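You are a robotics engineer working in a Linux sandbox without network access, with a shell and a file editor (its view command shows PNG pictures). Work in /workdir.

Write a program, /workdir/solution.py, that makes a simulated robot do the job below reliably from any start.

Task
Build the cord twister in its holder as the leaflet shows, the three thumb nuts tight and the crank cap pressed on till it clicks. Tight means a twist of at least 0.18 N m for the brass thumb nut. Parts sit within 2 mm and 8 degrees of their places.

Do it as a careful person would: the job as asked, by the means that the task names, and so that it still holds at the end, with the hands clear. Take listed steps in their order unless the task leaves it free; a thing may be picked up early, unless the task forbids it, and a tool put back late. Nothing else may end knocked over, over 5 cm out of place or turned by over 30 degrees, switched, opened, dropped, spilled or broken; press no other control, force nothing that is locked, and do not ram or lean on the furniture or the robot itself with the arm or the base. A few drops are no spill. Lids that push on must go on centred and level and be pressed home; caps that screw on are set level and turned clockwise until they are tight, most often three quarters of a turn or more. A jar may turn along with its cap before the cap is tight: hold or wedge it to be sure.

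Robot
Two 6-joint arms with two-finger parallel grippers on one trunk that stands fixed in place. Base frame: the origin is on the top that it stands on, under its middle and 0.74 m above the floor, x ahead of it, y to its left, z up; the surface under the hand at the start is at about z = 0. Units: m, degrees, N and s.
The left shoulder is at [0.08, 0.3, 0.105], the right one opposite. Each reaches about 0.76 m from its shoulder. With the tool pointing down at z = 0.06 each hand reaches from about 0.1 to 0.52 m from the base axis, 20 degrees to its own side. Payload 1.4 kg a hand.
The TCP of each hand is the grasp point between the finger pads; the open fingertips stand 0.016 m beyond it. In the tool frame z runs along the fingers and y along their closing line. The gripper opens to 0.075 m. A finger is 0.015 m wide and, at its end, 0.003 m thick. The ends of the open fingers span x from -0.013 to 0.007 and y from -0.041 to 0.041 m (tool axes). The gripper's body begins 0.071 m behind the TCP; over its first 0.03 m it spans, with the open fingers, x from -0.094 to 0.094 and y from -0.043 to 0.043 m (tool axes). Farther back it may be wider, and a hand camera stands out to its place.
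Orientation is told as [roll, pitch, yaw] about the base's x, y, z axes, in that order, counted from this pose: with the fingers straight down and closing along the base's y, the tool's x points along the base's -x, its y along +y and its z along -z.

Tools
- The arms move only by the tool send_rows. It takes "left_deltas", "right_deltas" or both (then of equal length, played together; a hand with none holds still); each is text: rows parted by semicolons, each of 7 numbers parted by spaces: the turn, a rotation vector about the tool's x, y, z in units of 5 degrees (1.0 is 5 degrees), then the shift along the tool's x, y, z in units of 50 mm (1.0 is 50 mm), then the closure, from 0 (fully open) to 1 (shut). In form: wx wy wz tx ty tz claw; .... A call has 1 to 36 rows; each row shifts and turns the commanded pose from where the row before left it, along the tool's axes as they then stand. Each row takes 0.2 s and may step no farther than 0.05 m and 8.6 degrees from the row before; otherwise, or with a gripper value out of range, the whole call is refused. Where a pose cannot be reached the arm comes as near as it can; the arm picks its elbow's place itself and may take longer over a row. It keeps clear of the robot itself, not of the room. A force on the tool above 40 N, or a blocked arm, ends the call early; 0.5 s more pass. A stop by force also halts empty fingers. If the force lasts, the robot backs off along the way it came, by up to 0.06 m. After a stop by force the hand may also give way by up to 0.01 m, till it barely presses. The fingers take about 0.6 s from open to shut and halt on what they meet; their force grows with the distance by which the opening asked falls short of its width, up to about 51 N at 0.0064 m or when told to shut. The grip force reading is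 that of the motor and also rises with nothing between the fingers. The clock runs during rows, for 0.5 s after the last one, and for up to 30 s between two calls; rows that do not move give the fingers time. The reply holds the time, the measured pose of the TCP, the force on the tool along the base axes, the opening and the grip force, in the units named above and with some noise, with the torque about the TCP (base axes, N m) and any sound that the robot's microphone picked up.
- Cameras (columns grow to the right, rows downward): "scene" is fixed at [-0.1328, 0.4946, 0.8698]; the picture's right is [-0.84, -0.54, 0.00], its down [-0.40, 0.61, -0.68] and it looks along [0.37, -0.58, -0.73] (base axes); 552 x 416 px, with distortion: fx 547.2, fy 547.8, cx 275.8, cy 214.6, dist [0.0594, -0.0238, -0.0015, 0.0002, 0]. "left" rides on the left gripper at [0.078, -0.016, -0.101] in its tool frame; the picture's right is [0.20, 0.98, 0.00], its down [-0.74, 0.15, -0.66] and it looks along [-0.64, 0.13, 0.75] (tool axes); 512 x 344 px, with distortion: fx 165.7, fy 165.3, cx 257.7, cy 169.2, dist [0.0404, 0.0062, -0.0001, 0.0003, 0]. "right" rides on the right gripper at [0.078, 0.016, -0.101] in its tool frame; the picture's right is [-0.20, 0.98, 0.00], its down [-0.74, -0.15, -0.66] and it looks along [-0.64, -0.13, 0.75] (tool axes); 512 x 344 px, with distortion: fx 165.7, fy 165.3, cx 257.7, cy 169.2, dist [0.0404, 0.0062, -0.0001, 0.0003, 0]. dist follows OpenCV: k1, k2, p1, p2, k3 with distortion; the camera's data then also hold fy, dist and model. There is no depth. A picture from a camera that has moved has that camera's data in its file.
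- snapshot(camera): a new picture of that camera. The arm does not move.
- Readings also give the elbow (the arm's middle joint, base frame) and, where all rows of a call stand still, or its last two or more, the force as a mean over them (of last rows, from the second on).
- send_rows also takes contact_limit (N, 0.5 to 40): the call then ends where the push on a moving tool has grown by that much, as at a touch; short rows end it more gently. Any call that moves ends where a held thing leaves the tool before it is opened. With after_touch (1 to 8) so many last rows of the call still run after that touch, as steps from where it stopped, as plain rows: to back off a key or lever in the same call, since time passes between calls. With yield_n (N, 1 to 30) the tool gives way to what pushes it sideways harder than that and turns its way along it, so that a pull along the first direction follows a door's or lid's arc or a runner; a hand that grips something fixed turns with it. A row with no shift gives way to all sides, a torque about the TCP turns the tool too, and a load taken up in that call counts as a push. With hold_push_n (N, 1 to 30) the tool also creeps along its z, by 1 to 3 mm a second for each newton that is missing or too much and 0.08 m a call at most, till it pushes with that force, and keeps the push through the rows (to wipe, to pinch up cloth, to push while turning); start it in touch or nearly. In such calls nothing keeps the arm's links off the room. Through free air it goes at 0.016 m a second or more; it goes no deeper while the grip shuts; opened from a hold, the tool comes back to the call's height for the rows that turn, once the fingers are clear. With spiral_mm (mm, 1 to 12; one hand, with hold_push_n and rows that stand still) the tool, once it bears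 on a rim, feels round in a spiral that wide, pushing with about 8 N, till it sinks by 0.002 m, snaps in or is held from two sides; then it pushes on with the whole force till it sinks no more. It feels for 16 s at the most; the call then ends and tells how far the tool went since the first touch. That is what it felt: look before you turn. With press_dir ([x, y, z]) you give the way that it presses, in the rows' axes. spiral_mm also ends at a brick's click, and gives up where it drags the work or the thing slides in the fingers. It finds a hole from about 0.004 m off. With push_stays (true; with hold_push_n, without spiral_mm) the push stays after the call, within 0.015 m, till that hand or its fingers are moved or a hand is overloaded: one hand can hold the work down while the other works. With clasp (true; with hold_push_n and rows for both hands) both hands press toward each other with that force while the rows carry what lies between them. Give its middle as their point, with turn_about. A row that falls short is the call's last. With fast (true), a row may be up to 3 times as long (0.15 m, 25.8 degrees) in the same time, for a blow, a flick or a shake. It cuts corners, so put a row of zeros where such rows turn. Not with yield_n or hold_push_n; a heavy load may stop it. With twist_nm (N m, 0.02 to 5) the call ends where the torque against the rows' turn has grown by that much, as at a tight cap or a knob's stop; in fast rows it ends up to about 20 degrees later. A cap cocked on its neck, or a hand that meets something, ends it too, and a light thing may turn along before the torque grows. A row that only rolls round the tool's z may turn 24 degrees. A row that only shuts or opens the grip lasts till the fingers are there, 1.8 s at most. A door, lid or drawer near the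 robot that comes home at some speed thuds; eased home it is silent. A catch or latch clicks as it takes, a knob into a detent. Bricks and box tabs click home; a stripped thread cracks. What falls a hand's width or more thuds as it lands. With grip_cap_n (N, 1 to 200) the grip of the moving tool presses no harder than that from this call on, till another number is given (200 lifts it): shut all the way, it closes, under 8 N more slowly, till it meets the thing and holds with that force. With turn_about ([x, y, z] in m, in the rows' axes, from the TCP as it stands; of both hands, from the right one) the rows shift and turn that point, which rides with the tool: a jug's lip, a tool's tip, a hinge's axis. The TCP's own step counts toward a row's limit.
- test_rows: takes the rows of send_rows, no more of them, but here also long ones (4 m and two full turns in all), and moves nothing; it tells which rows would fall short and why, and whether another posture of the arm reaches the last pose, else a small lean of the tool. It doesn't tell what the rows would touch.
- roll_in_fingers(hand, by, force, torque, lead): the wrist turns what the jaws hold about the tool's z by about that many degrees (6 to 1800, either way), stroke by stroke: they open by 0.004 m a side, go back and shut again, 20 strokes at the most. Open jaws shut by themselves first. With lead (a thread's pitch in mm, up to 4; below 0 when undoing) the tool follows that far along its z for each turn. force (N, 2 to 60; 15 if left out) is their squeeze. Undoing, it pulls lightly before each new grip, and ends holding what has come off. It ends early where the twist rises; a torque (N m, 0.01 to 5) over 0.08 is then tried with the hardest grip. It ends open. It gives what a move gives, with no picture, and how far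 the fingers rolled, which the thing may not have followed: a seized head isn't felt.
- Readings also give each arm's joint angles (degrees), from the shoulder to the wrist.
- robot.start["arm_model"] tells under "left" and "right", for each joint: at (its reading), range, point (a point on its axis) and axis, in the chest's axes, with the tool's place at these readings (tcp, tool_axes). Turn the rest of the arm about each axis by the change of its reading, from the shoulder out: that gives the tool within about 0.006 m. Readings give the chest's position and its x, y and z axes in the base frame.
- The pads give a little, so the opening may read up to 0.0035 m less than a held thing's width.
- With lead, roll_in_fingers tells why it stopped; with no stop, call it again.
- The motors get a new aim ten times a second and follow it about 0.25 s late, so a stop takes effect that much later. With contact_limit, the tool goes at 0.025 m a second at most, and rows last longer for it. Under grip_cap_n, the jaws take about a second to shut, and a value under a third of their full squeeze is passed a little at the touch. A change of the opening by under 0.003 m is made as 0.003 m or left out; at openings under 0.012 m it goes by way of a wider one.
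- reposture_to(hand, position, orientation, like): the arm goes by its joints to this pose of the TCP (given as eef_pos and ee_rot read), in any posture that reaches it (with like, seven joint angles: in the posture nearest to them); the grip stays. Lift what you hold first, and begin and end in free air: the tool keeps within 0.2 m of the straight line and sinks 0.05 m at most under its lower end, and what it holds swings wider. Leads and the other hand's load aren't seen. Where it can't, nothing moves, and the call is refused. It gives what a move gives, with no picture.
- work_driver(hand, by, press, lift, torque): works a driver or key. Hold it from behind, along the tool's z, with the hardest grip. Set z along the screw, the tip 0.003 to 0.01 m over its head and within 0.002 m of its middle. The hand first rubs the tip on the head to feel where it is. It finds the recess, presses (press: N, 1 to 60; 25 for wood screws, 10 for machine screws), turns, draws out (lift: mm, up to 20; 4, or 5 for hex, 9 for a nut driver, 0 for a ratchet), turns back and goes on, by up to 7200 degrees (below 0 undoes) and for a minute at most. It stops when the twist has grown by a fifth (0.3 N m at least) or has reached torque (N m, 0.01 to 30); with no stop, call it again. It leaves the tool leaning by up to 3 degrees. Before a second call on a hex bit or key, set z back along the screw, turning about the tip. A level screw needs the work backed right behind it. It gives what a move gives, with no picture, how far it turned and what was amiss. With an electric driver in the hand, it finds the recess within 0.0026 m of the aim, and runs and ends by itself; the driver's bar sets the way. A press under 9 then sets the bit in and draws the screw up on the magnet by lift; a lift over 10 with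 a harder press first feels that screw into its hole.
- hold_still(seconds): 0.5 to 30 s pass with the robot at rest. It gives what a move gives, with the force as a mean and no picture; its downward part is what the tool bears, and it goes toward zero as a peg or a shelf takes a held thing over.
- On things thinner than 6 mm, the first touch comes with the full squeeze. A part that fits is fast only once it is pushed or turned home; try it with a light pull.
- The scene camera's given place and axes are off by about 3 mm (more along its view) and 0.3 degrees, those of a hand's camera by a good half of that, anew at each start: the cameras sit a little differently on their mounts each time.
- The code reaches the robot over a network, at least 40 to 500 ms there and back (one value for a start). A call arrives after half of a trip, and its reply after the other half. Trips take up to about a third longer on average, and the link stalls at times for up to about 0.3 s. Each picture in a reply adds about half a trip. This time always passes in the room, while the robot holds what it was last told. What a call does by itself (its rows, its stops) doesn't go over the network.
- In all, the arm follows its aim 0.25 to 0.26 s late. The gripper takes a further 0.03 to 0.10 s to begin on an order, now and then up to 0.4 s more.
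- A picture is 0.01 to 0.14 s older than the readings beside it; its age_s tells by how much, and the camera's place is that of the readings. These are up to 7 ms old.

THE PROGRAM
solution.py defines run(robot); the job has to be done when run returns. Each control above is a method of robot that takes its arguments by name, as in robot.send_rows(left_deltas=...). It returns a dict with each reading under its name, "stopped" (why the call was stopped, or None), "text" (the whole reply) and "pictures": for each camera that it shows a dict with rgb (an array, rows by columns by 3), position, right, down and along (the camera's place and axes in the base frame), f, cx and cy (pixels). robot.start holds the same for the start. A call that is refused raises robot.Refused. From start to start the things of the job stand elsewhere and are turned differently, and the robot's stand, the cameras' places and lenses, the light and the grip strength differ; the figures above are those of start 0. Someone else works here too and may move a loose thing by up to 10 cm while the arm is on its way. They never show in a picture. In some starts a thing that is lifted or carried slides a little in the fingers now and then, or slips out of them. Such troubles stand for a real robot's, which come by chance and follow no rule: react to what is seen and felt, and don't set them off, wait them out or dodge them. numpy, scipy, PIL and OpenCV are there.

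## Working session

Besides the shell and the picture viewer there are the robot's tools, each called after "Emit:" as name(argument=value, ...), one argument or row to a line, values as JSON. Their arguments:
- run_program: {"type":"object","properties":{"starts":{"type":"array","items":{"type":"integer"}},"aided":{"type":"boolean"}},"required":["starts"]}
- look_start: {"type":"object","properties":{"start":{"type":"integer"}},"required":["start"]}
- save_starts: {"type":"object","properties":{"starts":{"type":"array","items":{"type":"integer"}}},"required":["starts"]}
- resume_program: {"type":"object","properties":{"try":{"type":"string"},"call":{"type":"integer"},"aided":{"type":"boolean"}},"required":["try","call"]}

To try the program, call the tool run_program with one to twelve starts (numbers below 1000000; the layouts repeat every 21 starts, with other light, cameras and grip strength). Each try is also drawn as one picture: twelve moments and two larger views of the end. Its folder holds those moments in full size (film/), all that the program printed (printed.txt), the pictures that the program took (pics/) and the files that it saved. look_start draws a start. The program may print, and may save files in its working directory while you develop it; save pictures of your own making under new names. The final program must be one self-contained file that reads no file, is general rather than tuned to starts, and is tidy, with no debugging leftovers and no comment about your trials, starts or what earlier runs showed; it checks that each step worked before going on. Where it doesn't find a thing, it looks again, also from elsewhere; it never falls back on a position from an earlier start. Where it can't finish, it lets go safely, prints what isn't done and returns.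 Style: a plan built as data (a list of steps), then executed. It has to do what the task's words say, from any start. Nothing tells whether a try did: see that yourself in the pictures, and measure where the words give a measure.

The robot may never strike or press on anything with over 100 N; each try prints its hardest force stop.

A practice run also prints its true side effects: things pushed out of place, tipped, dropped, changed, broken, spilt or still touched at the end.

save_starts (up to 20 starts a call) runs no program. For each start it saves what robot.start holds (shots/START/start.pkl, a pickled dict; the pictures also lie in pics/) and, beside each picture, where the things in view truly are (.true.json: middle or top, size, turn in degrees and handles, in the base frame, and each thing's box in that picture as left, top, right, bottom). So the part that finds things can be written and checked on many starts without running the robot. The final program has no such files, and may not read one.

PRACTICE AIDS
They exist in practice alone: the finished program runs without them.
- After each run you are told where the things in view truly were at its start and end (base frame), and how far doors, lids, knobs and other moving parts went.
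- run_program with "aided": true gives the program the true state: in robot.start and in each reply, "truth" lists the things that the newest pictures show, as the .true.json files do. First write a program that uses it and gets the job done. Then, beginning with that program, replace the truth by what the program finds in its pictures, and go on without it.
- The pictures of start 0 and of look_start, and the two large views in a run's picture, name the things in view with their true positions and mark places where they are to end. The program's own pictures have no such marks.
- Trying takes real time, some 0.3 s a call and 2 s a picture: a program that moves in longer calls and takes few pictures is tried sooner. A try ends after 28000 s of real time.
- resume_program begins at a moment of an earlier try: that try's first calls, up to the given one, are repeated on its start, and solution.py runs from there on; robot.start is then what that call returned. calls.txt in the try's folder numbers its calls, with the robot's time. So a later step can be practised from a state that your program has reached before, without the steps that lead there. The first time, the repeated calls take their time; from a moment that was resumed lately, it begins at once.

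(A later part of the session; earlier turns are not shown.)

```bash
cd /workdir; cat src/g_paddle.py src/h_parts.py src/m_bench.py
```

```text
# ---------------------------------------------------------------- the paddle and its holder

DECK, DECK_RADIUS = 59, 68
BUSH_HOLES = 36 * heading(np.radians([0, 120, -120]))[:, :2]
STUDS = 52 * heading(np.radians([60, -60, 180]))[:, :2]
DECK_HOLES = [(at, 6) for at in BUSH_HOLES] + [((0, 0), 4.2)]


def mosaic(views, grid, channel):
    """The mean of a colour measure over the views that show each point of a grid."""
    total, count = np.zeros(grid.shape[:-1]), np.zeros(grid.shape[:-1])
    for view in views:
        pixels = view.project(grid)
        weight = view.shows(pixels) * (view.local(grid)[..., 2] > 0) / norm(grid - view.eye) ** 4
        total += weight * channel(sample(view.rgb, pixels))
        count += weight
    return (total / np.maximum(count, 1e-9)).astype(np.float32)


def find_paddle(views):
    """The paddle's frame, found as a light wooden disc with holes; and how well it matches."""
    step = 3 * MM
    patch = level_grid((-27 * step, 27.5 * step), (-27 * step, 27.5 * step), step) / MM
    best = -1, None
    for height in np.arange(DECK - 18, DECK + 19, 6) * MM:
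        grid = level_grid((0.14, 0.56), (-0.5, 0.3), step, height)
        wood = mosaic(views, grid, lambda image: image[..., 0] - image[..., 2])
        for yaw in np.radians(np.arange(-28, 29, 4)):
            at = (patch @ axis_turn(2, yaw))[..., :2]
            light = np.maximum(np.clip((DECK_RADIUS - norm(at)) / 4 + 0.5, 0, 1), (at[..., 0] < 0) & (np.abs(at[..., 1]) < 15))
            holes = sum(np.clip((radius - norm(at - middle)) / 4 + 0.5, 0, 1) for middle, radius in DECK_HOLES)
            match = cv2.matchTemplate(wood, (light - 2 * holes).astype(np.float32), cv2.TM_CCOEFF_NORMED)
            i, j = np.unravel_index(match.argmax(), match.shape)
            if match[i, j] > best[0]:
                best = match[i, j], flat_pose(*grid[i + 27, j + 27, :2], yaw, height - DECK * MM)
    return best[1], best[0]


def paddle_solids(frame):
    return ([post(frame, DECK_RADIUS, (50, DECK)), block(frame, (-130, -60), (-15, 15), (50, DECK))]
            + [post(frame, 3, (DECK, 106), at) for at in STUDS])


def holder_solids(frame):
    legs = [block(frame @ flat_pose(0, 0, angle), (58, 79), (-9.5, 9.5), (10, 56)) for angle in np.radians([60, -60, 150, -150])]
    return legs + [block(frame, (-125, 90), (-85, 85), (0, 10)), block(frame, (-122, -100), (-26, 26), (10, DECK))]


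def rack_solids(frame):
    return [block(frame, (-120, 145), (115, 275), (0, 4)), block(frame, (-120, -65), (115, 275), (0, 14)),
            block(frame, (-10, 40), (115, 275), (0, 44)), block(frame, (88, 132), (173, 217), (0, 14))]


def tray_solids(frame):
    return [block(frame, (-120, 165), (-275, -115), (0, 8))] + [post(frame, 2.5, (8, 20), (-45, y)) for y in (-140, -195, -250)]


def room_solids(frame):
    """The table, the robot's own stand, the leaflets and the neighbouring kit."""
    leaflets = frame @ pose(axis_turn(1, 29 * DEG), (0.18, 0, 0))
    feet = [solid for y in (300, -300) for solid in (post(WORLD, 48, (0, 140), (60, y)), block(WORLD, (22, 98), (y - 102, y + 102), (0, 8)))]
    return feet + [block(WORLD, (-200, 900), (-900, 900), (-100, 0)), post(WORLD, 40, (0, 900)), post(WORLD, 65, (0, 45)),
                   block(leaflets, (0, 100), (-295, 228), (0, 400)), block(leaflets, (0, 100), (410, 900), (0, 400)),
                   block(frame, (-120, 160), (360, 460), (0, 8)), block(frame, (-120, 160), (367, 455), (0, 30)),
                   block(frame, (-110, 165), (476, 900), (0, 60)), block(frame, (-100, 150), (500, 900), (0, 170)),
                   block(frame, (-130, 300), (-900, -375), (0, 35)), block(frame, (170, 300), (-900, -400), (0, 400))]


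def paddle_edges(frame):
    """Points and tangents of the edges of the paddle's top; the wood lies to their left."""
    rim = circle(DECK_RADIUS * MM, 90, (0, 0, DECK * MM))
    pieces = [[column[rim[0][:, 0] > -64 * MM] for column in rim]]
    for at, radius in DECK_HOLES:
        points, tangents = circle(radius * MM, 16, np.array([*at, DECK - 0.3]) * MM)
        pieces.append((points, -tangents))
    for side in (1, -1):
        pieces.append(polyline(np.array([(-72, 15 * side, DECK), (-112, 15 * side, DECK)])[::side] * MM, 5 * MM))
    points, tangents = joined(pieces)
    return place(frame, points), tangents @ frame[:3, :3].T


def paddle_equations(view, frame, solids, tolerance):
    """Equations for a nudge of the view that puts the paddle's edges where the picture shows them."""
    points, tangents = paddle_edges(frame)
    seen = in_sight(solids, view.eye, points) & (view.local(points)[:, 2] > 0.03) & (norm(points - view.eye) < 0.36)
    seen &= view.shows(view.project(points))
    rows, misses, _ = edge_equations(view, points[seen], tangents[seen], tolerance, darkening)
    return np.c_[-rows, np.cross(rows, points[seen] - view.eye)], misses


# ---------------------------------------------------------------- the parts

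BRASS, BLACK, CREAM, RED, GREEN, BROWN, STEEL = range(7)
HOLE = -2


@dataclass(frozen=True)
class Piece:
    """A cylinder or, without a radius, a box of one colour; mm in the part's frame, z up as built."""

    colour: int
    z: tuple
    radius: float = 0
    x: tuple = (0, 0)
    y: tuple = (0, 0)
    teeth: int = 0

    def solid(self, frame):
        return block(frame, self.x, self.y, self.z, self.radius)

    @property
    def bulk(self):
        """The piece as it looks: a gear's outline lies within its tips."""
        return replace(self, radius=self.radius - 1.5) if self.teeth else self

    def edges(self, spacing):
        if self.radius:
            count = max(12, round(2 * math.pi * self.radius / spacing))
            return joined([circle(self.radius * MM, count, np.array([self.x[0], self.y[0], z]) * MM) for z in self.z])
        ring = [(self.x[i], self.y[j]) for i, j in ((0, 0), (1, 0), (1, 1), (0, 1), (0, 0))]
        lines = [[(*xy, z) for xy in ring] for z in self.z] + [[(*xy, z) for z in self.z] for xy in ring[1:]]
        return joined([polyline(np.array(line) * MM, spacing * MM) for line in lines])

    def flanks(self, eye):
        """The two straight lines that bound a cylinder as seen from an eye."""
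        middle = np.array([self.x[0], self.y[0], 0]) * MM
        way = eye - middle
        angles = math.atan2(way[1], way[0]) + np.array([-1, 1]) * math.acos(min(1, self.radius * MM / norm(way[:2])))
        heights = np.arange(self.z[0] + 1, self.z[1] - 0.5, 2.0) * MM
        points = (middle + self.radius * MM * heading(angles)[:, None] + heights[:, None] * UP).reshape(-1, 3)
        return points, 0 * points + UP


@dataclass(frozen=True)
class Grip:
    """An upright stretch of a part that fingers can pinch (mm); a flat one only along the part's y."""

    width: float
    z: tuple
    x: float = 0
    flat: bool = False
    dislike: float = 0


@dataclass(eq=False)
class Kind:
    """A kind of part: its pieces, its holes as (z, radius, x, y) on the end faces, and where to hold it."""

    name: str
    count: int
    pieces: tuple
    holes: tuple = ()
    grips: tuple = ()
    either_way_up: bool = False
    round: bool = True

    def __post_init__(self):
        self.height = max(piece.z[1] for piece in self.pieces) * MM
        self.middle = self.height / 2 * UP
        self.colours = np.array([piece.colour for piece in self.pieces])
        self.lead = self.pieces[0]
        own = [piece for piece in self.pieces if piece.colour == self.lead.colour]
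        self.heart = np.average([(piece.x[0], piece.y[0], np.mean(piece.z)) for piece in own], 0,
                                [piece.radius * np.ptp(piece.z) for piece in own]) * MM
        self.bulk = np.array([piece.bulk.solid(WORLD) for piece in self.pieces])
        self.rims = joined([piece.bulk.edges(2 + piece.radius / 16) for piece in self.pieces])
        self.mouths = [circle(radius * MM, 12, np.array([x, y, z]) * MM) for z, radius, x, y in self.holes]
        levels = [replace(piece, z=(z, z)) for piece in self.pieces for z in np.linspace(*piece.z, 2 + int(np.ptp(piece.z) / 6))]
        self.points = np.unique(np.concatenate([level.edges(3 + level.radius / 16)[0] for level in levels]), axis=0)
        self.size = norm(self.points - self.middle).max()

    def solids(self, frame):
        return [piece.solid(frame) for piece in self.pieces]

    def colour_along(self, eye, points):
        """The colour met on the way from an eye through points, all in the part's frame; -1 past the part."""
        hits = first_hits(self.bulk, eye, points)
        return np.where(np.isfinite(hits.min(1)), self.colours[hits.argmin(1)], -1)

    def outline(self, eye):
        """The edges in sight of an eye: points, tangents, and the colours to their left and right."""
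        points, tangents = joined([self.rims] + [piece.bulk.flanks(eye) for piece in self.pieces if piece.radius])
        seen = in_sight(self.bulk, eye, points)
        points, tangents = points[seen], tangents[seen]
        aside = 0.4 * MM * unit(np.cross(points - eye, tangents))
        sides = self.colour_along(eye, np.concatenate([points - aside, points + aside])).reshape(2, -1).T
        edges = [(points, tangents, sides)]
        for points, tangents in self.mouths:
            upward = points[0, 2] > 0
            if unit(eye - points[0])[2] * (1 if upward else -1) > 0.35:
                seen = in_sight(self.bulk, eye, points)
                edges.append((points[seen], tangents[seen] * (-1 if upward else 1), np.tile((self.colours[0], HOLE), (seen.sum(), 1))))
        return joined(edges)


BUSH = Kind("brass bush", 3, (Piece(BRASS, (8, 16.5), 8.3), Piece(BRASS, (0, 8), 5.6)),
            ((16.5, 3.2, 0, 0), (0, 3.2, 0, 0)), (Grip(17, (8, 16.5)),))
PINION = Kind("pinion spindle", 3, (Piece(CREAM, (36, 45.5), 14, teeth=12), Piece(CREAM, (45.5, 54.7), 6.6), Piece(STEEL, (0, 36), 2.8)),
              (), (Grip(28, (36, 45.5)), Grip(13.5, (45.5, 54.7), dislike=0.5)))
DRIVE = Kind("drive gear", 1, (Piece(RED, (17, 26.3), 26, teeth=24), Piece(RED, (26.3, 36), 7.3), Piece(RED, (8, 17), 7.3),
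                               Piece(STEEL, (0, 8), 4), Piece(STEEL, (36, 59), 4.9), Piece(STEEL, (59, 70), 4.2), Piece(STEEL, (70, 80), 2.9)),
             (), (Grip(10, (36, 59)),))
SPACER = Kind("spacer", 3, (Piece(BLACK, (0, 27.8), 6.8),), ((27.8, 3.3, 0, 0), (0, 3.3, 0, 0)), (Grip(14, (8, 28)),), either_way_up=True)
COVER = Kind("gear cover", 1, (Piece(GREEN, (0, 5), 64), Piece(GREEN, (5, 19), 10.8)),
             ((19, 5.2, 0, 0), *((5, 3.4, *at) for at in STUDS)), (Grip(22, (5, 19)),), round=False)
NUT = Kind("brass thumb nut", 3, (Piece(BRASS, (4, 14), 12.7), Piece(BRASS, (0, 4), 6.8)),
           ((14, 3.2, 0, 0), (0, 3.2, 0, 0)), (Grip(26, (4, 14)),))
CRANK = Kind("crank", 1, (Piece(BROWN, (12, 39.5), 7.5, (47, 47)), Piece(STEEL, (0, 12), x=(-9, 55.8), y=(-8.8, 8.8))), ((12, 4, 0, 0),),
             (Grip(18, (0, 12), 14, flat=True), Grip(18, (0, 12), 24, flat=True, dislike=0.3), Grip(15, (14, 39), 47, dislike=6)), round=False)
CAP = Kind("crank cap", 1, (Piece(BLACK, (0, 12.3), 7.9),), ((0, 3.1, 0, 0),), (Grip(16, (0, 12.3)),))
KINDS = (BUSH, PINION, DRIVE, SPACER, COVER, NUT, CRANK, CAP)


@dataclass(eq=False)
class Part:
    kind: Kind
    frame: np.ndarray
    seated: bool = False

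    @property
    def solids(self):
        return self.kind.solids(self.frame)

    @property
    def heart(self):
        return place(self.frame, self.kind.heart)


# ---------------------------------------------------------------- the bench

PARKED = {"right": np.radians((-45, -40, 118, 50, 0, 0)), "left": np.radians((45, -40, 118, 50, 0, 0))}
SURVEY = {
    "right": ((-14, -24, 116, 80, 8, 46), (-26, 10, 88, 78, -10, 100), (-66, -24, 116, 72, 8, 98),
              (22, -2, 106, 48, -6, 110), (46, 30, 64, 78, -14, 112), (56, -26, 116, 72, 2, -56),
              (46, 34, 52, 80, 8, -12), (-24, -8, 118, 82, 34, -74), (-58, 38, 58, 70, 40, -80),
              (-40, 24, 74, 78, 20, -90), (-8, 16, 76, 80, -4, -112), (-22, 14, 80, 82, -4, -50),
              (-4, -18, 112, 78, -8, -40)),
    "left": ((-70, 46, 34, 82, 6, -82), (-64, -32, 120, 70, 2, 62), (-34, 10, 84, 82, 10, 114),
             (-28, 40, 56, 76, -42, 108), (-56, -20, 112, 74, -2, 24), (-30, 8, 88, 74, -4, -18),
             (-40, -8, 106, 74, 10, -58), (-28, 14, 84, 70, 16, -104), (-34, 4, 102, 40, 10, -108),
             (-52, 38, 58, 76, 32, -114), (-80, 24, 68, 82, 0, -94))}


class Bench:
    """The two arms and all that is known of what stands on the table."""

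    def __init__(self, robot):
        self.robot = robot
        self.arms = [Arm(robot, side) for side in ("right", "left")]
        self.paddle, self.fixtures, self.views = None, [], []

    def other(self, arm):
        return self.arms[arm is self.arms[0]]

    def obstacles(self, arm):
        return np.array(self.fixtures + self.other(arm).solids())

    def go(self, arm, q, rest=0):
        arm.follow(arm.route(q, self.obstacles(arm)), rest)

    def park(self, arm):
        if arm.effort(PARKED[arm.side]) > 0.1:
            self.go(arm, PARKED[arm.side])

    def look_at(self, arm, target, distances, elevations, unlike=(), aside=1.0):
        """Takes a picture of a point, from a direction other than those of the given views."""
        q, eyes = arm.viewpoints(target, distances, elevations)
        cost = 0.25 * arm.effort(q) + 8 * norm(eyes - target)
        for view in unlike:
            cost += aside * 3 * np.maximum(1 - angle_between(eyes - target, view.eye - target) / (70 * DEG), 0) ** 2
        solids = self.obstacles(arm)
        for some in np.array_split(np.argsort(cost), 1 + len(cost) // 32):
            for k in some[arm.clearance(q[some], solids) > 14 * MM]:
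                if in_sight(solids, eyes[k], target[None], 12 * MM)[0]:
                    self.go(arm, q[k], rest=2)
                    return arm.look()
        raise Trouble("no place to look from")

    def survey(self):
        """Looks over the table with both hands, finds the paddle and learns where the arms truly are."""
        for arm in self.arms:
            arm.follow([arm.q - (0, 14 * DEG, 0, 0, 0, 0), PARKED[arm.side]])
        for arm in self.arms:
            for q in np.radians(SURVEY[arm.side]):
                arm.follow([q], rest=2)
                self.views.append(arm.look())
            arm.follow([PARKED[arm.side]])
        survey = Survey(self.arms, self.views)
        survey.adjust([8, 6, 4, 3, 2, 1.5, 1, 0.7])
        self.paddle, match = find_paddle(self.views)
        survey.carry(pose(position=-self.paddle[2, 3] * UP))
        self.paddle[2, 3] = 0
        self.fixtures = [solid for solids in (room_solids, holder_solids, rack_solids, tray_solids, paddle_solids) for solid in solids(self.paddle)]
        self.fixtures.append(block(WORLD, (0, 900), (-900, 900), (0, 45)))
        self.fixtures.append(block(self.paddle, (-200, 200), (80, 480), (0, 90)))
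        self.anchor(survey, [3, 2, 2, 1.5, 1, 0.7])
        for arm in self.arms:
            close = []
            for elevations in ((55, 85), (35, 55), (25, 40), (45, 70), (25, 45)):
                close.append(self.look_at(arm, place(self.paddle, DECK * MM * UP), (0.11, 0.2), elevations, close))
            self.views += close
            self.park(arm)
        self.anchor(Survey(self.arms, self.views), [2, 1.5, 1, 0.7, 0.6, 0.5, 0.4])
        return match

    def anchor(self, survey, tolerances):
        solids = paddle_solids(self.paddle)
        survey.adjust(tolerances, lambda view, tolerance: paddle_equations(view, self.paddle, solids, tolerance))
```

```bash
cd /workdir; cat src/i_see.py src/k_plan.py
```

```text
# ---------------------------------------------------------------- seeing the parts

def ramp(value, zero, one):
    return np.clip((value - zero) / (one - zero), 0, 1)


def likeness(rgb, white):
    """How much colours look like each of the parts' colours, from 0 to 1."""
    red, green, blue = np.moveaxis(rgb / white.astype(np.float32) + 0.03, -1, 0)
    warm, yellow = np.log(red / green), np.log(green / blue)
    return np.stack([ramp(yellow, 0.5, 0.75) * ramp(warm, 0.7, 0.55) * ramp(green, 0.12, 0.22),
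                     ramp(green, 0.66, 0.42) * ramp(yellow, 0.22, 0.12) * ramp(np.abs(warm), 0.16, 0.08),
                     ramp(yellow + warm, 0.05, 0.11) * ramp(yellow + warm, 0.42, 0.3) * ramp(green, 0.3, 0.45),
                     ramp(warm, 0.55, 0.8), ramp(warm, -0.05, -0.13),
                     ramp(warm, 0.29, 0.37) * ramp(warm, 0.7, 0.55) * ramp(yellow, 0.65, 0.5) * ramp(green, 0.7, 0.5),
                     0 * green], -1)


def edge_favour(view, sides):
    """Prefers edges that have the model's colours on the right sides."""
    rows, (left_colour, right_colour) = np.arange(len(sides)), sides.T

    def favour(left, right):
        change = likeness(left, view.white) - likeness(right, view.white)
        seen = np.maximum(change[rows, :, left_colour], -change[rows, :, right_colour])
        result = 0.15 + 0.85 * ramp(seen, 0.05, 0.5)
        result[(left_colour == right_colour) | ((sides == STEEL) | (sides < 0)).all(1)] = 0.6
        darker = ramp(right.sum(-1) / (left.sum(-1) + 1), 0.95, 0.7)
        return np.where(right_colour[:, None] == HOLE, darker, result)
    return favour


def part_equations(kind, frame, view, solids, tolerance):
    """Edge equations of a part in a view, the points they hold for, how much they count and how well they are met."""
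    points, tangents, sides = kind.outline(place(inverse(frame), view.eye))
    points, tangents = place(frame, points), tangents @ frame[:3, :3].T
    seen = view.shows(view.project(points)) & (view.local(points)[:, 2] > 0.02) & in_sight(view.blocks(solids), view.eye, points, 1.5 * MM)
    rows, misses, support = edge_equations(view, points[seen], tangents[seen], tolerance, edge_favour(view, sides[seen]))
    weight = np.where(sides[seen, 0] == sides[seen, 1], 0.4, 1.0)
    outward = (sides[seen, 0] >= 0) * 1.0 - (sides[seen, 1] >= 0)
    swell = outward * norm(rows) * view.local(points[seen])[:, 2] / view.focal[0]
    return np.c_[rows, swell] * weight[:, None], misses * weight, points[seen], weight ** 2, support


def spread(shift, angle):
    return np.diag(np.r_[np.broadcast_to(shift, 3) * MM, np.broadcast_to(angle, 3) * DEG] ** 2)


def fit_edges(kind, frame, views, solids, tolerances, doubt=spread(8, 25)):
    """Moves a part until its edges lie on those in the views.

    Gives its frame, the share of its edges that were found, and the covariance of its heart's pose. Blur makes
    outlines swell or shrink a little, so that is fitted too and not taken for distance.
    """
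    start = heart = frame @ pose(position=kind.heart)
    hold = np.diag(np.full(7, 0.3 ** -2))
    hold[:6, :6] = np.linalg.inv(doubt)
    for tolerance in tolerances:
        firm, push, found, sought = hold.copy(), hold @ np.r_[difference(start, heart), 0], 0, 1e-9
        for view in views:
            rows, misses, points, weight, support = part_equations(kind, heart @ pose(position=-kind.heart), view, solids, tolerance)
            rows = np.c_[rows[:, :3], np.cross(points - heart[:3, 3], rows[:, :3]), rows[:, 3]]
            firm, push = firm + rows.T @ rows, push + rows.T @ misses
            found, sought = found + support @ weight, sought + weight.sum()
        heart = nudged(heart, np.linalg.solve(firm, push)[:6])
    return heart @ pose(position=-kind.heart), found / sought, np.linalg.inv(firm)[:6, :6]


def register(view, paddle, parts, solids):
    """Corrects where a view was taken from by the edges of the paddle and of the parts on it."""
    told, hold = view.pose, np.linalg.inv(2 * view.arm.doubt(view.q))
    for tolerance in (2.5, 1.6, 1, 0.6, 0.5):
        equations = [paddle_equations(view, paddle, view.blocks(solids), tolerance)]
        for part in parts:
            rows, misses, points, _, _ = part_equations(part.kind, part.frame, view, solids, tolerance)
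            equations.append((np.c_[-rows[:, :3], np.cross(rows[:, :3], points - view.eye)], misses))
        rows, misses = joined(equations)
        view.pose = nudged(view.pose, np.linalg.solve(hold + rows.T @ rows, hold @ difference(told, view.pose) + rows.T @ misses))


def colour_overlap(kind, frames, views, solids):
    """For each frame, how well the part would cover just the patches of its colours in the views."""
    middle, colours = place(frames, kind.middle).mean(0), np.unique(kind.colours[kind.colours != STEEL])
    pieces = carried(kind.bulk, frames)
    steps = np.linspace(-1, 1, 23) * (kind.size + 4 * MM)
    across = np.stack(np.meshgrid(steps, steps, 0), -1).reshape(-1, 3)
    across = across[norm(across) <= steps[-1]]
    both, either = np.zeros(len(frames)), 1e-9
    for view in views:
        points = middle + across @ shortest_turn(UP, middle - view.eye).T
        pixels = view.project(points)
        points, pixels = points[view.shows(pixels)], pixels[view.shows(pixels)]
        hits = first_hits(pieces, view.eye, points).reshape(len(points), *pieces.shape[:2])
        cover = first_hits(view.blocks(solids), view.eye, points).min(1)
        shown = np.where(hits.min(2) < cover[:, None] + 0.015, kind.colours[hits.argmin(2)], -1)[..., None] == colours
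        like = (likeness(sample(view.rgb, pixels), view.white)[:, colours] * (cover > 1 - steps[-1] / norm(middle - view.eye))[:, None])[:, None]
        both, either = both + np.minimum(shown, like).sum((0, 2)), either + np.maximum(shown, like).sum((0, 2))
    return both / either


def nearest_views(views, point, solids, count):
    """The closest views that show a point."""
    showing = [view for view in views if view.local(point)[2] > 0.03 and view.shows(view.project(point), 8)
               and in_sight(view.blocks(solids), view.eye, point[None], 4 * MM)[0]]
    return sorted(showing, key=lambda view: norm(view.eye - point))[:count]


def colour_spots(views, points, colours, reach=0.42):
    """For points (..., 3), how much the views agree that a patch of each colour is there."""
    total, count = np.zeros(points.shape[:-1] + (len(colours),)), np.zeros(points.shape[:-1])
    for view in views:
        like = likeness(cv2.GaussianBlur(view.rgb.astype(np.float32), (0, 0), 0.8), view.white)
        like[..., CREAM] = cv2.erode(like[..., CREAM], np.ones((3, 3), np.uint8))
        like[..., BLACK] -= 0.8 * cv2.blur(like[..., BLACK] * view.open, (41, 41))
        near = (norm(points - view.eye) < reach) & (view.local(points)[..., 2] > 0.03)
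        pixels = view.project(points[near])
        weight = view.shows(pixels) * np.minimum(1, 0.25 / norm(points[near] - view.eye)) ** 3
        total[near] += weight[:, None] * sample(cv2.GaussianBlur(like[..., colours], (0, 0), 1.5), pixels).reshape(len(pixels), len(colours))
        count[near] += weight
    return total / (count[..., None] + 0.5)


def colour_middle(point, colour, radius, views):
    """Draws a point to the middle of the patches of a colour around it."""
    steps = np.linspace(-1, 1, 15) * radius
    across = np.stack(np.meshgrid(steps, steps, 0), -1).reshape(-1, 3)
    across = across[norm(across) <= radius]
    for _ in range(3):
        firm, push = 0.02 * np.eye(3), np.zeros(3)
        for view in views:
            facing = shortest_turn(UP, point - view.eye)
            pixels = view.project(point + across @ facing.T)
            like = likeness(sample(view.rgb, pixels), view.white)[:, colour] * view.shows(pixels)
            weight = view.shows(pixels).mean() ** 4 * min(1, like.mean() * 5)
            firm += weight * facing[:, :2] @ facing[:, :2].T
            push += weight * facing @ (like @ across) / (like.sum() + 1e-6)
        point = point + np.linalg.solve(firm, push)
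    return point


def postures(kind):
    """Ways in which a kind of part may lie about."""
    tilts = {COVER: (0,), CRANK: (0, 20), DRIVE: (0, 36, 105), PINION: (0, 45, 73, 95, 180)}.get(kind, (0, 25, 50, 70, 90, 180))
    turns = [axis_turn(2, angle) @ axis_turn(1, tilt * DEG) for tilt in tilts
             for angle in np.arange(0, 2 * math.pi, math.pi / 6)[:1 if tilt % 180 == 0 and kind not in (CRANK, COVER) else None]]
    if kind is CRANK:
        turns = [axis_turn(2, angle) @ axis_turn(0, roll * DEG) @ axis_turn(1, pitch * DEG) for angle in np.arange(0, 2 * math.pi, math.pi / 12)
                 for roll, pitch in ((0, 0), (0, 15), (0, -15), (90, 0), (-90, 0))]
    return np.array(turns)


def recognise(kind, point, views, solids, tries=3):
    """The best fit of a kind of part to the patch of its colour at a point: its frame and a score up to 1."""
    lead = kind.lead
    point = colour_middle(point, lead.colour, 1.3 * math.hypot(lead.radius, np.ptp(lead.z) / 2) * MM, views)
    turns = postures(kind)
    frames = pose(turns, point - turns @ kind.heart)
    rough = colour_overlap(kind, frames, views[:4], solids)
    if rough.max() < 0.2:
        return frames[0], 0.0
    if kind in (PINION, CRANK, COVER):
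        likely = np.argsort(-rough)[:24]
        frames, rough = frames[likely], rough[likely] + [fit_edges(kind, frame, views[:3], solids, [1.5])[1] for frame in frames[likely]]
    return max((appraised(kind, frame, views, solids, (2.5, 1.6, 1, 0.6)) for frame in frames[np.argsort(-rough)[:tries]]), key=lambda fit: fit[1])


def appraised(kind, frame, views, solids, tolerances):
    """A loose part's frame fitted to the views, and a score for its edges, its colours and its resting on something."""
    frame, edges, _ = fit_edges(kind, frame, views, solids, tolerances)
    gap = signed_distance(solids, place(frame, kind.points)).min()
    return frame, (edges + colour_overlap(kind, frame[None], views, solids)[0]) / 2 * (0.4 + 0.6 * ramp(abs(gap), 9 * MM, 2 * MM))


def find_parts(views, ground, solids, kinds=KINDS, heights=(7, 14, 22, 32), spare=4):
    """Parts that stand on a grid of ground points: (score, kind, frame), best first, none overlapping."""
    colours = sorted({kind.lead.colour for kind in kinds})
    points = ground[:, :, None] + np.array(heights)[:, None] * MM * UP
    votes = np.nan_to_num(colour_spots(views, points, colours))
    fits = []
    for colour, vote in zip(colours, np.moveaxis(votes, -1, 0)):
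        rivals = [kind for kind in kinds if kind.lead.colour == colour]
        vote = ndimage.gaussian_filter(vote, (rivals[0].lead.radius / 12,) * 2 + (0,))
        for _ in range(sum(kind.count for kind in rivals) + spare):
            spot = points[np.unravel_index(vote.argmax(), vote.shape)]
            if vote.max() < 0.1:
                break
            vote[norm((points - spot)[..., :2]) < (9 + rivals[0].lead.radius) * MM] = 0
            near = nearest_views(views, spot, solids, 6)
            for kind in rivals if len(near) > 1 else ():
                frame, score = recognise(kind, spot, near, solids)
                fits.append((score, kind, frame))
    found = []
    for score, kind, frame in sorted(fits, key=lambda fit: -fit[0]):
        heart = place(frame, kind.heart)
        if score > 0.2 and all(signed_distance(carried(other.bulk, at), heart).min() > 3 * MM for _, other, at in found):
            found.append((score, kind, frame))
    return found


# ---------------------------------------------------------------- choosing a grasp

APPROACH = 35 * MM
LET_GO = 6 * MM


@dataclass
class Move:
    """How one arm takes a part and where it brings it. The ways are offsets from the tool's poses."""

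    arm: Arm
    part: Part
    grip: Grip
    opening: float
    start: np.ndarray
    hand: np.ndarray
    goal: np.ndarray
    cost: float
    way_in: np.ndarray = None
    way_up: np.ndarray = None
    way_out: np.ndarray = None

    @property
    def load(self):
        return Cloud(place(inverse(self.hand), self.part.kind.points))


def grasps(kind, grip, frame, random, count):
    """Random ways to pinch a part: its frames, round parts spun to face the fingers; the tool in them; costs."""
    frames = np.tile(frame, (count, 1, 1))
    if kind.either_way_up:
        frames[::2] = frame @ pose(TOOL_DOWN, kind.height * UP)
    axis = frames[:, :3, 2]
    level = unit(np.cross(UP, axis) + 1e-6 * EX)
    spin = random.normal(0, 2 if abs(frame[2, 2]) > 0.8 else 0.2, count) * ~np.full(count, grip.flat)
    closing = frames[:, :3, 1] if grip.flat else level * np.cos(spin)[:, None] + np.cross(axis, level) * np.sin(spin)[:, None]
    closing = unit(closing - axis * dot(closing, axis)[:, None]) * random.choice((-1, 1), (count, 1))
    down = unit(closing * closing[:, 2:] - UP)
    lean = np.radians(random.uniform(-62, 62, (count, 1)) * random.choice((0.1, 0.4, 1, 1, 1), (count, 1)))
    along = down * np.cos(lean) + np.cross(closing, down) * np.sin(lean)
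    stretch = place(frames, np.linspace((grip.x, 0, grip.z[0]), (grip.x, 0, grip.z[1]), 20) * MM)
    tcp = stretch[np.arange(count), random.integers(20, size=count)] - along * random.uniform(2, 15, (count, 1)) * MM
    tools = pose(np.stack([np.cross(closing, along), closing, along], -1), tcp)
    if kind.round:
        frames[:, :3, :3] = np.stack([np.cross(closing, axis), closing, axis], -1)
    x, _, z = np.moveaxis((stretch - tcp[:, None]) @ tools[:, :3, :3], -1, 0) / MM
    contact = ((z < 15) & (z > -8) & (x < 5.5) & (x > -5 - (16 - z) / 3)).mean(1) * np.ptp(grip.z)
    hands = inverse(frames) @ tools
    own = hand_cloud(round(grip.width + 3), 1).clearance(hands, kind.solids(WORLD))
    good = (contact > 3) & (own > 0.9 * MM)
    costs = grip.dislike + 0.3 * ramp(contact, 14, 7) + 3 * ramp(contact, 6, 3) ** 2
    return frames[good], hands[good], costs[good]


def tightness(room):
    """The cost of passing something closely."""
    return np.where(room > 0.6 * MM, 4 * ramp(room, 3.5 * MM, 0.6 * MM) ** 2 + 0.5 * ramp(room, 8 * MM, 0), np.inf)


def awkwardness(arm, tools):
    """The cost of tool poses for an arm: leaning, stretching and coming near the joints' limits."""
    q = arm.joints(tools)
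    slack = arm.slack(q)
    cost = 1.5 * ramp(slack, 9 * DEG, 2 * DEG) ** 2 + ramp(q[..., 2], 65 * DEG, 25 * DEG) + 0.6 * (1 + tools[..., 2, 2])
    return np.where(slack > 2 * DEG, cost + 0.2 * ramp(np.abs(q[..., 4]), 0, 60 * DEG), np.inf)


def clearest_way(arm, tool, ways, solids, opening, load=None):
    """Of straight ways from a tool pose, the one of least cost, and that cost."""
    shares = np.array([0.15, 0.3, 0.5, 0.75, 1])[:, None]
    q = arm.joints(shifted(tool, np.array(ways)[:, None] * shares))
    room = arm.clearance(np.nan_to_num(q), solids, opening).reshape(len(ways), -1)
    costs = tightness(room.min(1)) + 2 * ramp(room[:, -1], 12 * MM, 0) + np.where(arm.slack(q).min(1) > DEG, 0, np.inf)
    if load:
        room = load.clearance(shifted(tool, np.array([0 * UP, *ways])[:, None] * shares), solids).reshape(-1, len(shares))
        costs += 3 * ramp(room[1:].min(1), min(room[0, 0], 0), min(room[0, 0], 0) - 3 * MM) + ramp(room[1:, -1], 8 * MM, 0)
    return ways[costs.argmin()], costs.min()


def plan_moves(arms, part, goals, goal_costs, rise, solids, random, count=900):
    """Ways to bring a part to one of some goal frames from a height above it, best first."""
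    kind, offers = part.kind, []
    for grip in kind.grips:
        frames, hands, costs = grasps(kind, grip, part.frame, random, count)
        tools = frames @ hands
        openings = grip.width + np.array([14, 8, 5])
        rooms = np.array([tightness(hand_cloud(round(opening), 1).clearance(tools, solids)) for opening in openings]) + [[0], [0.6], [2]]
        costs = costs + rooms.min(0)
        for arm in arms:
            picking = costs + awkwardness(arm, tools) / 2
            which = np.flatnonzero(picking < np.inf)
            leans = goals[:, 2, :3] @ hands[which, :3, 2].T
            goal, k = np.nonzero(leans < -0.15)
            some = random.permutation(len(k))[:5000]
            goal, k = goal[some], which[k[some]]
            if not len(k):
                continue
            ends = goals[goal] @ hands[k]
            total = picking[k] + goal_costs[goal] + np.maximum(awkwardness(arm, ends), awkwardness(arm, shifted(ends, rise * UP)))
            some = np.argsort(total)[:min(1200, np.isfinite(total).sum())]
            cloud = hand_cloud(round(grip.width + LET_GO / MM), arm.sign)
            total = total[some] + tightness(cloud.clearance(ends[some], solids))
            for i in np.argsort(total)[:min(40, np.isfinite(total).sum())]:
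                j = k[some[i]]
                offers.append(Move(arm, part, grip, openings[rooms[:, j].argmin()] * MM, frames[j], hands[j], goals[goal[some[i]]], total[i]))
    moves = []
    for move in sorted(offers, key=lambda move: move.cost):
        if len(moves) > 5 and move.cost > min(other.cost for other in moves) - 0.3:
            break
        arm, pick, end, width = move.arm, move.start @ move.hand, move.goal @ move.hand, move.grip.width * MM
        backs = [[APPROACH * unit(share * UP - (1 - share) * tool[:3, 2]) for share in (0, 0.5, 1)] for tool in (pick, end)]
        with_part = [np.concatenate([solids, kind.solids(frame)]) for frame in (move.start, move.goal)]
        move.way_in, a = clearest_way(arm, pick, backs[0], with_part[0], move.opening)
        move.way_up, b = clearest_way(arm, pick, [0.7 * way for way in backs[0][::-1]], solids, width, move.load)
        move.way_out, c = clearest_way(arm, end, [share * way for share in (1, 0.6) for way in backs[1]], with_part[1], width + LET_GO)
        move.cost += (a + b + c + clearest_way(arm, end, [rise * UP], solids, width)[1]) / 2
        if move.cost < np.inf:
            moves.append(move)
    return sorted(moves, key=lambda move: move.cost)
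```

```bash
cd /workdir; cat dev/exp.py dev/off.py dev/ld.py dev/last.sh; tail -5 runs/014_start2/calls.txt; cat tmp/p1.py
```

```text
"experiment helpers for resumed runs"
import sys;sys.path.insert(0,'/workdir/dev')
from off import *
def restore(robot,run,state=None):
    b=ready('/workdir/runs/'+run); r=Rec(robot); b.robot=r; b.r=r; b.parts=truth_parts(b); b.fixtures=list(b.S); b.rng=np.random.default_rng(0); b.pics=[]
    for a in b.arms: a.robot=r; a.note(robot.start); a.command=a.told_pose(PARKED[a.side])
    if state:
        D=pickle.load(open('/workdir/runs/'+state,'rb'))
        for p,(F,s) in zip(b.parts,D['parts']): p.frame=F; p.seated=s
        for a in b.arms: a.command,a.claw=D[a.side]
        b.extra=D.get('extra')
    b.skip=None; r.cmds=[]
    def spy(a):
        play=a.play
        def f(P,**o): s=play(P,**o); r.cmds.append((a.side,a.told_joints(a.command),a.q,np.r_[a.force,a.reply[a.side+'_ft_torque']],o,s)); return s
        a.play=f
    for a in b.arms: spy(a)
    b.obstacles=lambda arm:np.array(b.fixtures+b.other(arm).solids()+[s for p in b.parts if p is not b.skip for s in p.solids])
    return b
def save(b,name,extra=None):
    pickle.dump(dict(parts=[(p.frame,p.seated) for p in b.parts],extra=extra,**{a.side:(a.command,a.claw) for a in b.arms}),open(name+'.pkl','wb')); b.r.log('STATE',name,'call',b.r.n)
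def look(b,arm):
    v=arm.look(); v.arm_solids=np.array(arm.solids()[:-5]+b.other(arm).solids()); b.pics.append(v); return v
def still(b,part=None): return np.array(b.fixtures+[s for p in b.parts if p is not part for s in p.solids])
def realign(old,new,kind):
    if not kind.round: return new
    if new[:3,2]@old[:3,2]<0: new=new@pose(TOOL_DOWN,kind.height*UP)
    return pose(shortest_turn(old[:3,2],new[:3,2])@old[:3,:3],new[:3,3])
def rot6(R): return np.kron(np.eye(2),R)
def fetch(b,m,**grip):
    a,p,k=m.arm,m.part,m.part.kind; b.park(b.other(a)); a.claw=1-m.opening/OPEN; pick=m.start@m.hand
    b.go(a,a.joints(shifted(pick,m.way_in)),rest=1); v=look(b,a); S=still(b,p)
    F,sc,_=fit_edges(k,p.frame,[v],S,(2.5,1.6,1,.7,.5),spread((2,2,.3),(.3,.3,3) if abs(p.frame[2,2])>.999 else 1.5)); F=realign(m.start,F,k)
    b.r.log('refit',k.name,difference(F,m.start)/U6,'%.2f'%sc); pick=F@m.hand; b.shots.append(draw(v,k,F,size=max(.05,2.4*k.size),out=300))
    a.glide(shifted(pick,.25*m.way_in),stride=12*MM); a.settle(pick,.8*MM); e=difference(a.tool,pick)/U6
    a.set_jaws(0,**grip); b.r.log('grip',e,'open %.1f'%(a.opening/MM),a.reply[a.side+'_finger_force'],'after',difference(a.tool,pick)/U6)
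    H=inverse(a.tool)@F; H=pose(shortest_turn(H[:3,2],H[:3,2]*(1,0,1))@H[:3,:3],H[:3,3]); H[1,3]-=place(H,(m.grip.x*MM,0,np.mean(m.grip.z)*MM))[1]; m.hand=inverse(H)
    b.skip=p; a.glide(shifted(a.tool,m.way_up))
def hover(b,m,rise):
    a=m.arm; T=shifted(m.goal@m.hand,rise*UP); a.follow(a.route(a.joints(T),b.obstacles(a),m.load),1)
def sight(b,m):
    a=m.arm; v=look(b,a); S=np.concatenate([still(b,m.part),m.part.kind.solids(a.tool@inverse(m.hand))]); v.arm_solids=np.zeros((0,16))
    register(v,b.paddle,[p for p in b.parts if p.seated and p.kind is COVER],S); return v,v.pose@inverse(a.mount)
def inhand(b,m):
    a,k=m.arm,m.part.kind; v,T=sight(b,m); F=T@inverse(m.hand); R=rot6(T[:3,:3]); D=R@spread((1,.6,1),(.7,2,.7))@R.T+spread((0,0,1.5),0)
    G,sc,C=fit_edges(k,F,[v],still(b,m.part),(2.5,1.6,1,.7,.5),D); G=realign(F,G,k); A=np.c_[np.eye(3),np.cross(np.eye(3),G[:3,3]-place(G,k.heart)).T]; m.doubt=A@C@A.T
    b.r.log('inhand reg',difference(T,a.tool)[:3]/MM,'fit',R.T@difference(G,F)/U6,'%.2f'%sc,'sd',np.sqrt(np.diag(m.doubt))/MM); m.hand=inverse(G)@T; m.off=T[:3,3]-a.tool[:3,3]
    b.shots.append(draw(v,k,G,size=max(.05,2.4*k.size),out=300))
def where(b,m,see=False): return difference((sight(b,m)[1] if see else shifted(m.arm.tool,m.off))@inverse(m.hand),m.goal)/U6
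def plan(b,p,i,rise,arms=None):
    G=seat_goals(b,p.kind,i); return plan_moves(arms or b.arms,p,G,np.zeros(len(G)),rise,still(b,p),b.rng)[0]
def release(b,m):
    a=m.arm; a.trim=np.zeros(3); T=a.tool; a.glide(T); a.set_jaws(m.grip.width*MM+LET_GO); a.glide(shifted(T,m.way_out)); m.part.frame=m.goal; m.part.seated=True; b.skip=None
def main(f):
    def run(robot):
        B=[]
        try: f(robot,B)
        except Exception: print(traceback.format_exc()[-900:])
        if B:
            b=B[0]; pickle.dump(b.r.cmds,open('cmds.pkl','wb')); pickle.dump([freeze(v) for v in b.pics],open('pics.pkl','wb'))
            if b.shots: sheet(b.shots,min(5,len(b.shots)),'shots.png')
    return run
def begin(robot,B,*a):
    b=restore(robot,*a); b.shots=[]; B.append(b); return b


def peck(b,m,mouth,force=2.5,n=10,need=2.5,reach=.9,twist=0):
    a=m.arm; tip=inverse(m.hand)[:3,3]; E=b.rng.multivariate_normal(np.zeros(3),m.doubt/MM**2*1.5+.3*np.eye(3),3000); W=np.ones(len(E)); T=m.goal@m.hand
    a.trim=-m.off; a.settle(shifted(T,(mouth+4)*MM*UP-m.off*0),9*MM,tip,0); w=where(b,m,True); a.trim=a.trim+.7*([0,0,mouth+4]-w[:3])*MM; b.r.log('hover',w-[0,0,mouth+4,0,0,0])
    for k in range(n):
        c=-E[b.rng.choice(len(E),150,p=W/W.sum())]; aim=c[(np.exp(-dot((c[:,None]+E)[...,:2],(c[:,None]+E)[...,:2])/2)@W).argmax()]; aim[2]=-W@E[:,2]/W.sum(); at=shifted(T,(aim+mouth*UP)*MM)
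        rows=[a.aim(shifted(at,z*MM*UP)) for z in (4,4,2.6,1.3,0)]+[a.aim(at,-UP*force*s,tip) for s in (.33,.66,1,1)]
        a.move([*between(a.command,rows[0],4*MM),*rows[1:]]); w=where(b,m,True)-[0,0,mouth,0,0,0]; b.r.log('peck',k,aim,w,a.force)
        if w[2]-aim[2]<-need: m.at=w[:2]; return True
        W*=(1-.85*ramp(norm((E+w[:3])[:,:2]),reach+.4,reach-.4))*(np.exp(-(E[:,2]+w[2])**2/2/.7**2)+.02)**(1 if k==0 else .2); a.trim=a.trim+.5*(aim-w[:3])*(1,1,0)*MM
    return False
def sink(b,m,force=3,z=0,spin=0,stride=3,see=True):
    a=m.arm; T=shifted(m.goal@flat_pose(0,0,spin*DEG)@m.hand,np.array([*m.at,z])*MM); a.glide(T,stride=stride*MM,rest=2,push=-UP*force,point=inverse(m.hand)[:3,3]); w=where(b,m,see); b.r.log('sink',force,z,spin,w,a.force,a.reply[a.side+'_ft_torque'][2]); return w
def after(b,m):
    a=m.arm; v=look(b,a); v.arm_solids=np.zeros((0,16)); register(v,b.paddle,[],still(b)); k=m.part.kind; G,sc,_=fit_edges(k,m.goal,[v],still(b,m.part),(2.5,1.6,1,.7,.5),spread((.3,.3,3),.5))
    b.r.log('after',difference(G,m.goal)/U6,'%.2f'%sc); b.shots.append(draw(v,k,m.goal,size=max(.06,2.4*k.size),out=300))
import sys,pickle,time;sys.path.insert(0,'/workdir/dev')
import ld;sol=ld.load_src();from sol import *
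np.set_printoptions(precision=2,suppress=True,linewidth=200)
U6=np.array([MM]*3+[DEG]*3)
def views005(run):
    L=pickle.load(open(run+'/log.pkl','rb')); s=L[0][1]; B={a:Body(a,s) for a in('right','left')}; V=[]
    for t,r in L:
        if t.startswith('snap') and 'scene' not in t:
            a=t.split()[1]; v=View(r['pictures'][a],B.get(a)); v.tag=t; v.truth=r.get('truth'); v.name=a
            v.q=v.arm.told_joints(v.arm.read_pose(r)); v.opening=r[a+'_opening']; v.pose=v.arm.told_mount
            cover_up(v,[skin(c,10) for c,_ in hand_pieces(v.opening,v.arm.sign)[:-2]],5); v.pose=v.told
            V.append(v)
    return s,B,V
def ortho(v,xr,yr,z,res):
    P=level_grid(xr,yr,res,z)[::-1,::-1]; uv=v.project(P)
    return sample(v.rgb,uv),v.shows(uv)
def gridded(im,xr,yr,res,step,x0=0,y0=0):
    im=np.ascontiguousarray(im[...,::-1]).astype(np.uint8); H,W=im.shape[:2]
    for x in np.arange(np.ceil(xr[0]/step),xr[1]/step)*step:
        r=int(round(H-1-(x-xr[0])/res)); cv2.putText(im,'%d'%round(x*1000),(0,r+4),0,0.4,(0,0,255),1)
        for y in np.arange(np.ceil(yr[0]/step),yr[1]/step)*step:
            c=int(round(W-1-(y-yr[0])/res)); cv2.circle(im,(c,r),1,(255,0,0),-1); cv2.putText(im,'%d'%round(y*1000),(c-12,10),0,0.4,(0,0,255),1)
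    return im
def zoom(v,k,box=None,gamma=1):
    "enlarged BGR crop and a function that draws world points in it"
    x0,y0,x1,y1=box or (0,0,*v.size)
    M=np.array([[k,0,-k*x0],[0,k,-k*y0]],float); im=cv2.warpAffine(v.rgb[...,::-1],M,(int((x1-x0)*k),int((y1-y0)*k)),flags=cv2.INTER_CUBIC)
    if gamma!=1: im=(255*(im/255.)**gamma).astype(np.uint8)
    def dots(P,c=(0,255,0),r=0):
        for p in (v.project(P)-[x0,y0])*k: cv2.circle(im,(int(round(p[0])),int(round(p[1]))),r,c,-1)
    return im,dots
def around(v,p,size,out=300,gamma=1):
    c=v.project(p); h=size/2*v.focal[0]/v.local(p)[2]
    return zoom(v,(out+.01)/(2*h),(c[0]-h,c[1]-h,c[0]+h,c[1]+h),gamma)
def sheet(ims,n,path='/workdir/tmp/a.png'):
    ims=list(ims); ims+=[0*ims[0]]*(-len(ims)%n); cv2.imwrite(path,np.vstack([np.hstack(ims[i:i+n]) for i in range(0,len(ims),n)]))
from rec import *
NAMES=('brass bush','pinion spindle','spacer','drive gear','gear cover','twister crank','brass thumb nut','crank cap')
def true_frame(paddle):
    "world-from-truth"
    y=round((paddle[1,3]+.005)/.05)*.05-.005; return paddle@inverse(flat_pose(.348,y,0))
def load(run):
    D=pickle.load(open(run+'/data.pkl','rb'))
    class R: start=D['start']
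    b=Bench(R); A={a.side:a for a in b.arms}
    for a in b.arms: a.errors=D['errors'][a.side]; a.q=PARKED[a.side]
    b.paddle=D['paddle']; b.views=[thaw(d,sol,A) for d in D['views']]; b.close=[thaw(d,sol,A) for d in D['close']]; b.D=D
    M=true_frame(b.paddle); T={}
    for v in b.views:
        for t in getattr(v,'truth',None) or []:
            if 'centre' in t: T[(t['name'],tuple(np.round(np.array(t['centre'])/.003)))]=dict(t,at=place(M,t['centre']))
    b.truth=list(T.values()); b.M=M; return b
def median_ortho(V,F,xr,yr,z,res,far=.36):
    P=place(F,level_grid(xr,yr,res,z)[::-1,::-1]); A=[]
    for v in V:
        uv=v.project(P); im=sample(v.rgb,uv); d=v.eye-P; r=norm(d)
        im[~v.shows(uv)|(r>far)|(d[...,2]<.45*r)|(v.local(P)[...,2]<0)]=np.nan
        if np.isfinite(im).any(): A.append(im.astype(np.float16))
    A=np.sort(np.array(A),0); n=np.isfinite(A).sum(0)
    return np.nan_to_num(np.take_along_axis(A,(n//2)[None].clip(0,len(A)-1),0)[0]).astype(np.float32)

def fit_model(model,x,spread,views_list,tols=(2,1.5,1,.7,.5,.5,.4),favour=None):
    "model(x,k,view)->(P,T,solids) for data set k; generic numeric edge fit"
    x=np.array(x,float); x0=x.copy(); sp=np.array(spread,float)
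    for tol in tols:
        H=np.diag(sp**-2); g=(x0-x)/sp**2; sup=[]
        for k,V in enumerate(views_list):
            for v in V:
                P,T,S=model(x,k,v); ok=in_sight(S,v.eye,P)&v.shows(v.project(P))&(v.local(P)[:,2]>.03)&(norm(P-v.eye)<.3)
                if ok.sum()<3: continue
                J,o,s=edge_equations(v,P[ok],T[ok],tol,favour or (lambda l,r:np.ones(l.shape[:-1]))); sup.append(s)
                A=np.zeros((len(o),len(x)))
                for j in getattr(model,'cols',lambda k:range(len(x)))(k):
                    d=np.zeros(len(x)); d[j]=1e-3; A[:,j]=dot(J,(model(x+d,k,v)[0]-P)[ok])/1e-3
                H+=A.T@A; g+=A.T@o
        x+=np.linalg.solve(H,g)
    return x,np.sqrt(np.diag(np.linalg.inv(H))),np.concatenate(sup).mean()
def rect(F,x0,x1,y0,y1,z,n=14):
    C=np.array([(x0,y0,z),(x1,y0,z),(x1,y1,z),(x0,y1,z),(x0,y0,z)])*MM; t=(np.arange(n)[:,None]+.5)/n
    return place(F,np.concatenate([a+t*(b-a) for a,b in zip(C,C[1:])])),np.repeat(unit(np.diff(C,axis=0)),n,0)@F[:3,:3].T
KIND=dict(zip(NAMES,(BUSH,PINION,SPACER,DRIVE,COVER,CRANK,NUT,CAP)))
def fixtures(F): return [s for f in (room_solids,holder_solids,rack_solids,tray_solids,paddle_solids) for s in f(F)]
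def ready(run):
    b=load(run); G=level_grid((.12,.2),(-.35,.2),.006).reshape(-1,3)
    for a in b.arms:
        c=np.concatenate([sample(v.rgb,v.project(G))[v.shows(v.project(G))&(v.local(G)[:,2]>0)] for v in b.views if v.arm is a]); a.tint=np.median(c/c[:,1:2].clip(1),0)
    for v in b.views+b.close: v.__dict__.setdefault('arm_solids',np.zeros((0,16)))
    b.S=np.array(fixtures(b.paddle)); return b
def draw(v,kind,F,size=None,out=200,gamma=.7):
    im,d=around(v,place(F,kind.middle),size or 2.6*kind.size+.006,out,gamma); P,T,s=kind.outline(place(inverse(F),v.eye)); d(place(F,P)); return im
def centre(kind,F):
    P=kind.points; return place(F,(P.min(0)+P.max(0))/2)
def cases(name):
    L=pickle.load(open('/workdir/tmp/close_%s.pkl'%name,'rb'))
    for e in L:
        for k in('close','far'): e[k]=[thaw(d,sol) for d in e[k]]
        e['S']=np.array(fixtures(e['paddle']))
    return L
def truth_frame(kind,t,M):
    R=axis_turn(2,np.radians(t['yaw']))@axis_turn(0,np.radians(t['tilt'])); P=kind.points; c=(P.min(0)+P.max(0))/2
    return M@pose(R,np.array(t['centre'])-R@c)
def truth_parts(b,truth=None):
    P=[]
    for t in truth or b.truth:
        if t['name'] in KIND and 'centre' in t:
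            k=KIND[t['name']]; F=truth_frame(k,t,b.M)
            if k is COVER: F=F@flat_pose(0,0,90*DEG)
            P.append(Part(k,F))
    return P
SEATS={BUSH:[(*at,51) for at in BUSH_HOLES],PINION:[(*at,31.5) for at in BUSH_HOLES],DRIVE:[(0,0,51)],SPACER:[(*at,59) for at in STUDS],COVER:[(0,0,87)],NUT:[(*at,92) for at in STUDS],CRANK:[(0,0,110)],CAP:[(0,0,122)]}
RISE={BUSH:8,PINION:36,DRIVE:10,SPACER:47,COVER:44,NUT:14,CRANK:21,CAP:9}
def seat_goals(b,kind,i):
    n={COVER:3}.get(kind,24); return b.paddle@pose(axis_turn(2,np.arange(n)*2*np.pi/n),np.array(SEATS[kind][i])*MM)
import glob,os
def load_src(upto="z"):
    ns={'__name__':'sol'}
    import sys,types
    m=types.ModuleType('sol'); sys.modules['sol']=m
    for f in sorted(glob.glob('/workdir/src/*.py')):
        if os.path.basename(f)[0]<=upto: exec(compile(open(f).read(),f,'exec'),m.__dict__)
    return m
d=$(ls -d /workdir/runs/* | tail -1); echo $d; cut -c1-${1:-260} $d/out.txt | sed 's/  */ /g;s/\[ /[/g;s/ \]/]/g'; cp $d/shots.png /workdir/tmp/a.png 2>/dev/null
144 249.4 s send_rows
145 250.4 s send_rows
146 252.0 s send_rows
147 252.1 s snapshot
148 255.6 s send_rows
import sys;sys.path.insert(0,'dev')
from off import *
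for run in sys.argv[1:]:
    b=ready('runs/'+run); P=truth_parts(b); rng=np.random.default_rng(0); o=[]; t0=time.process_time()
    for kind in KINDS:
        for i,p in enumerate([p for p in P if p.kind is kind][:3]):
            S=np.array(list(b.S)+[s for q in P if q is not p for s in q.solids]); G=seat_goals(b,kind,i)
            M=plan_moves(b.arms,p,G,np.zeros(len(G)),(RISE[kind]+10)*MM,S,rng); tilt=np.degrees(np.arccos(p.frame[2,2]))
            if M:
                m=M[0]; ln=lambda T:np.degrees(np.arccos(-T[2,2])); o.append('%s%d:%s %.1f(%d,%d)'%(kind.name.split()[-1][:4],tilt,m.arm.side[0],m.cost,ln(m.start@m.hand),ln(m.goal@m.hand)))
            else: o.append('%s%d:NONE@%s'%(kind.name.split()[-1][:4],tilt,(p.heart[:2]/MM).round().astype(int)))
            p.frame=G[0]
    print(run,'y%.2f'%b.paddle[1,3],'%.0fs'%(time.process_time()-t0),*o)
```

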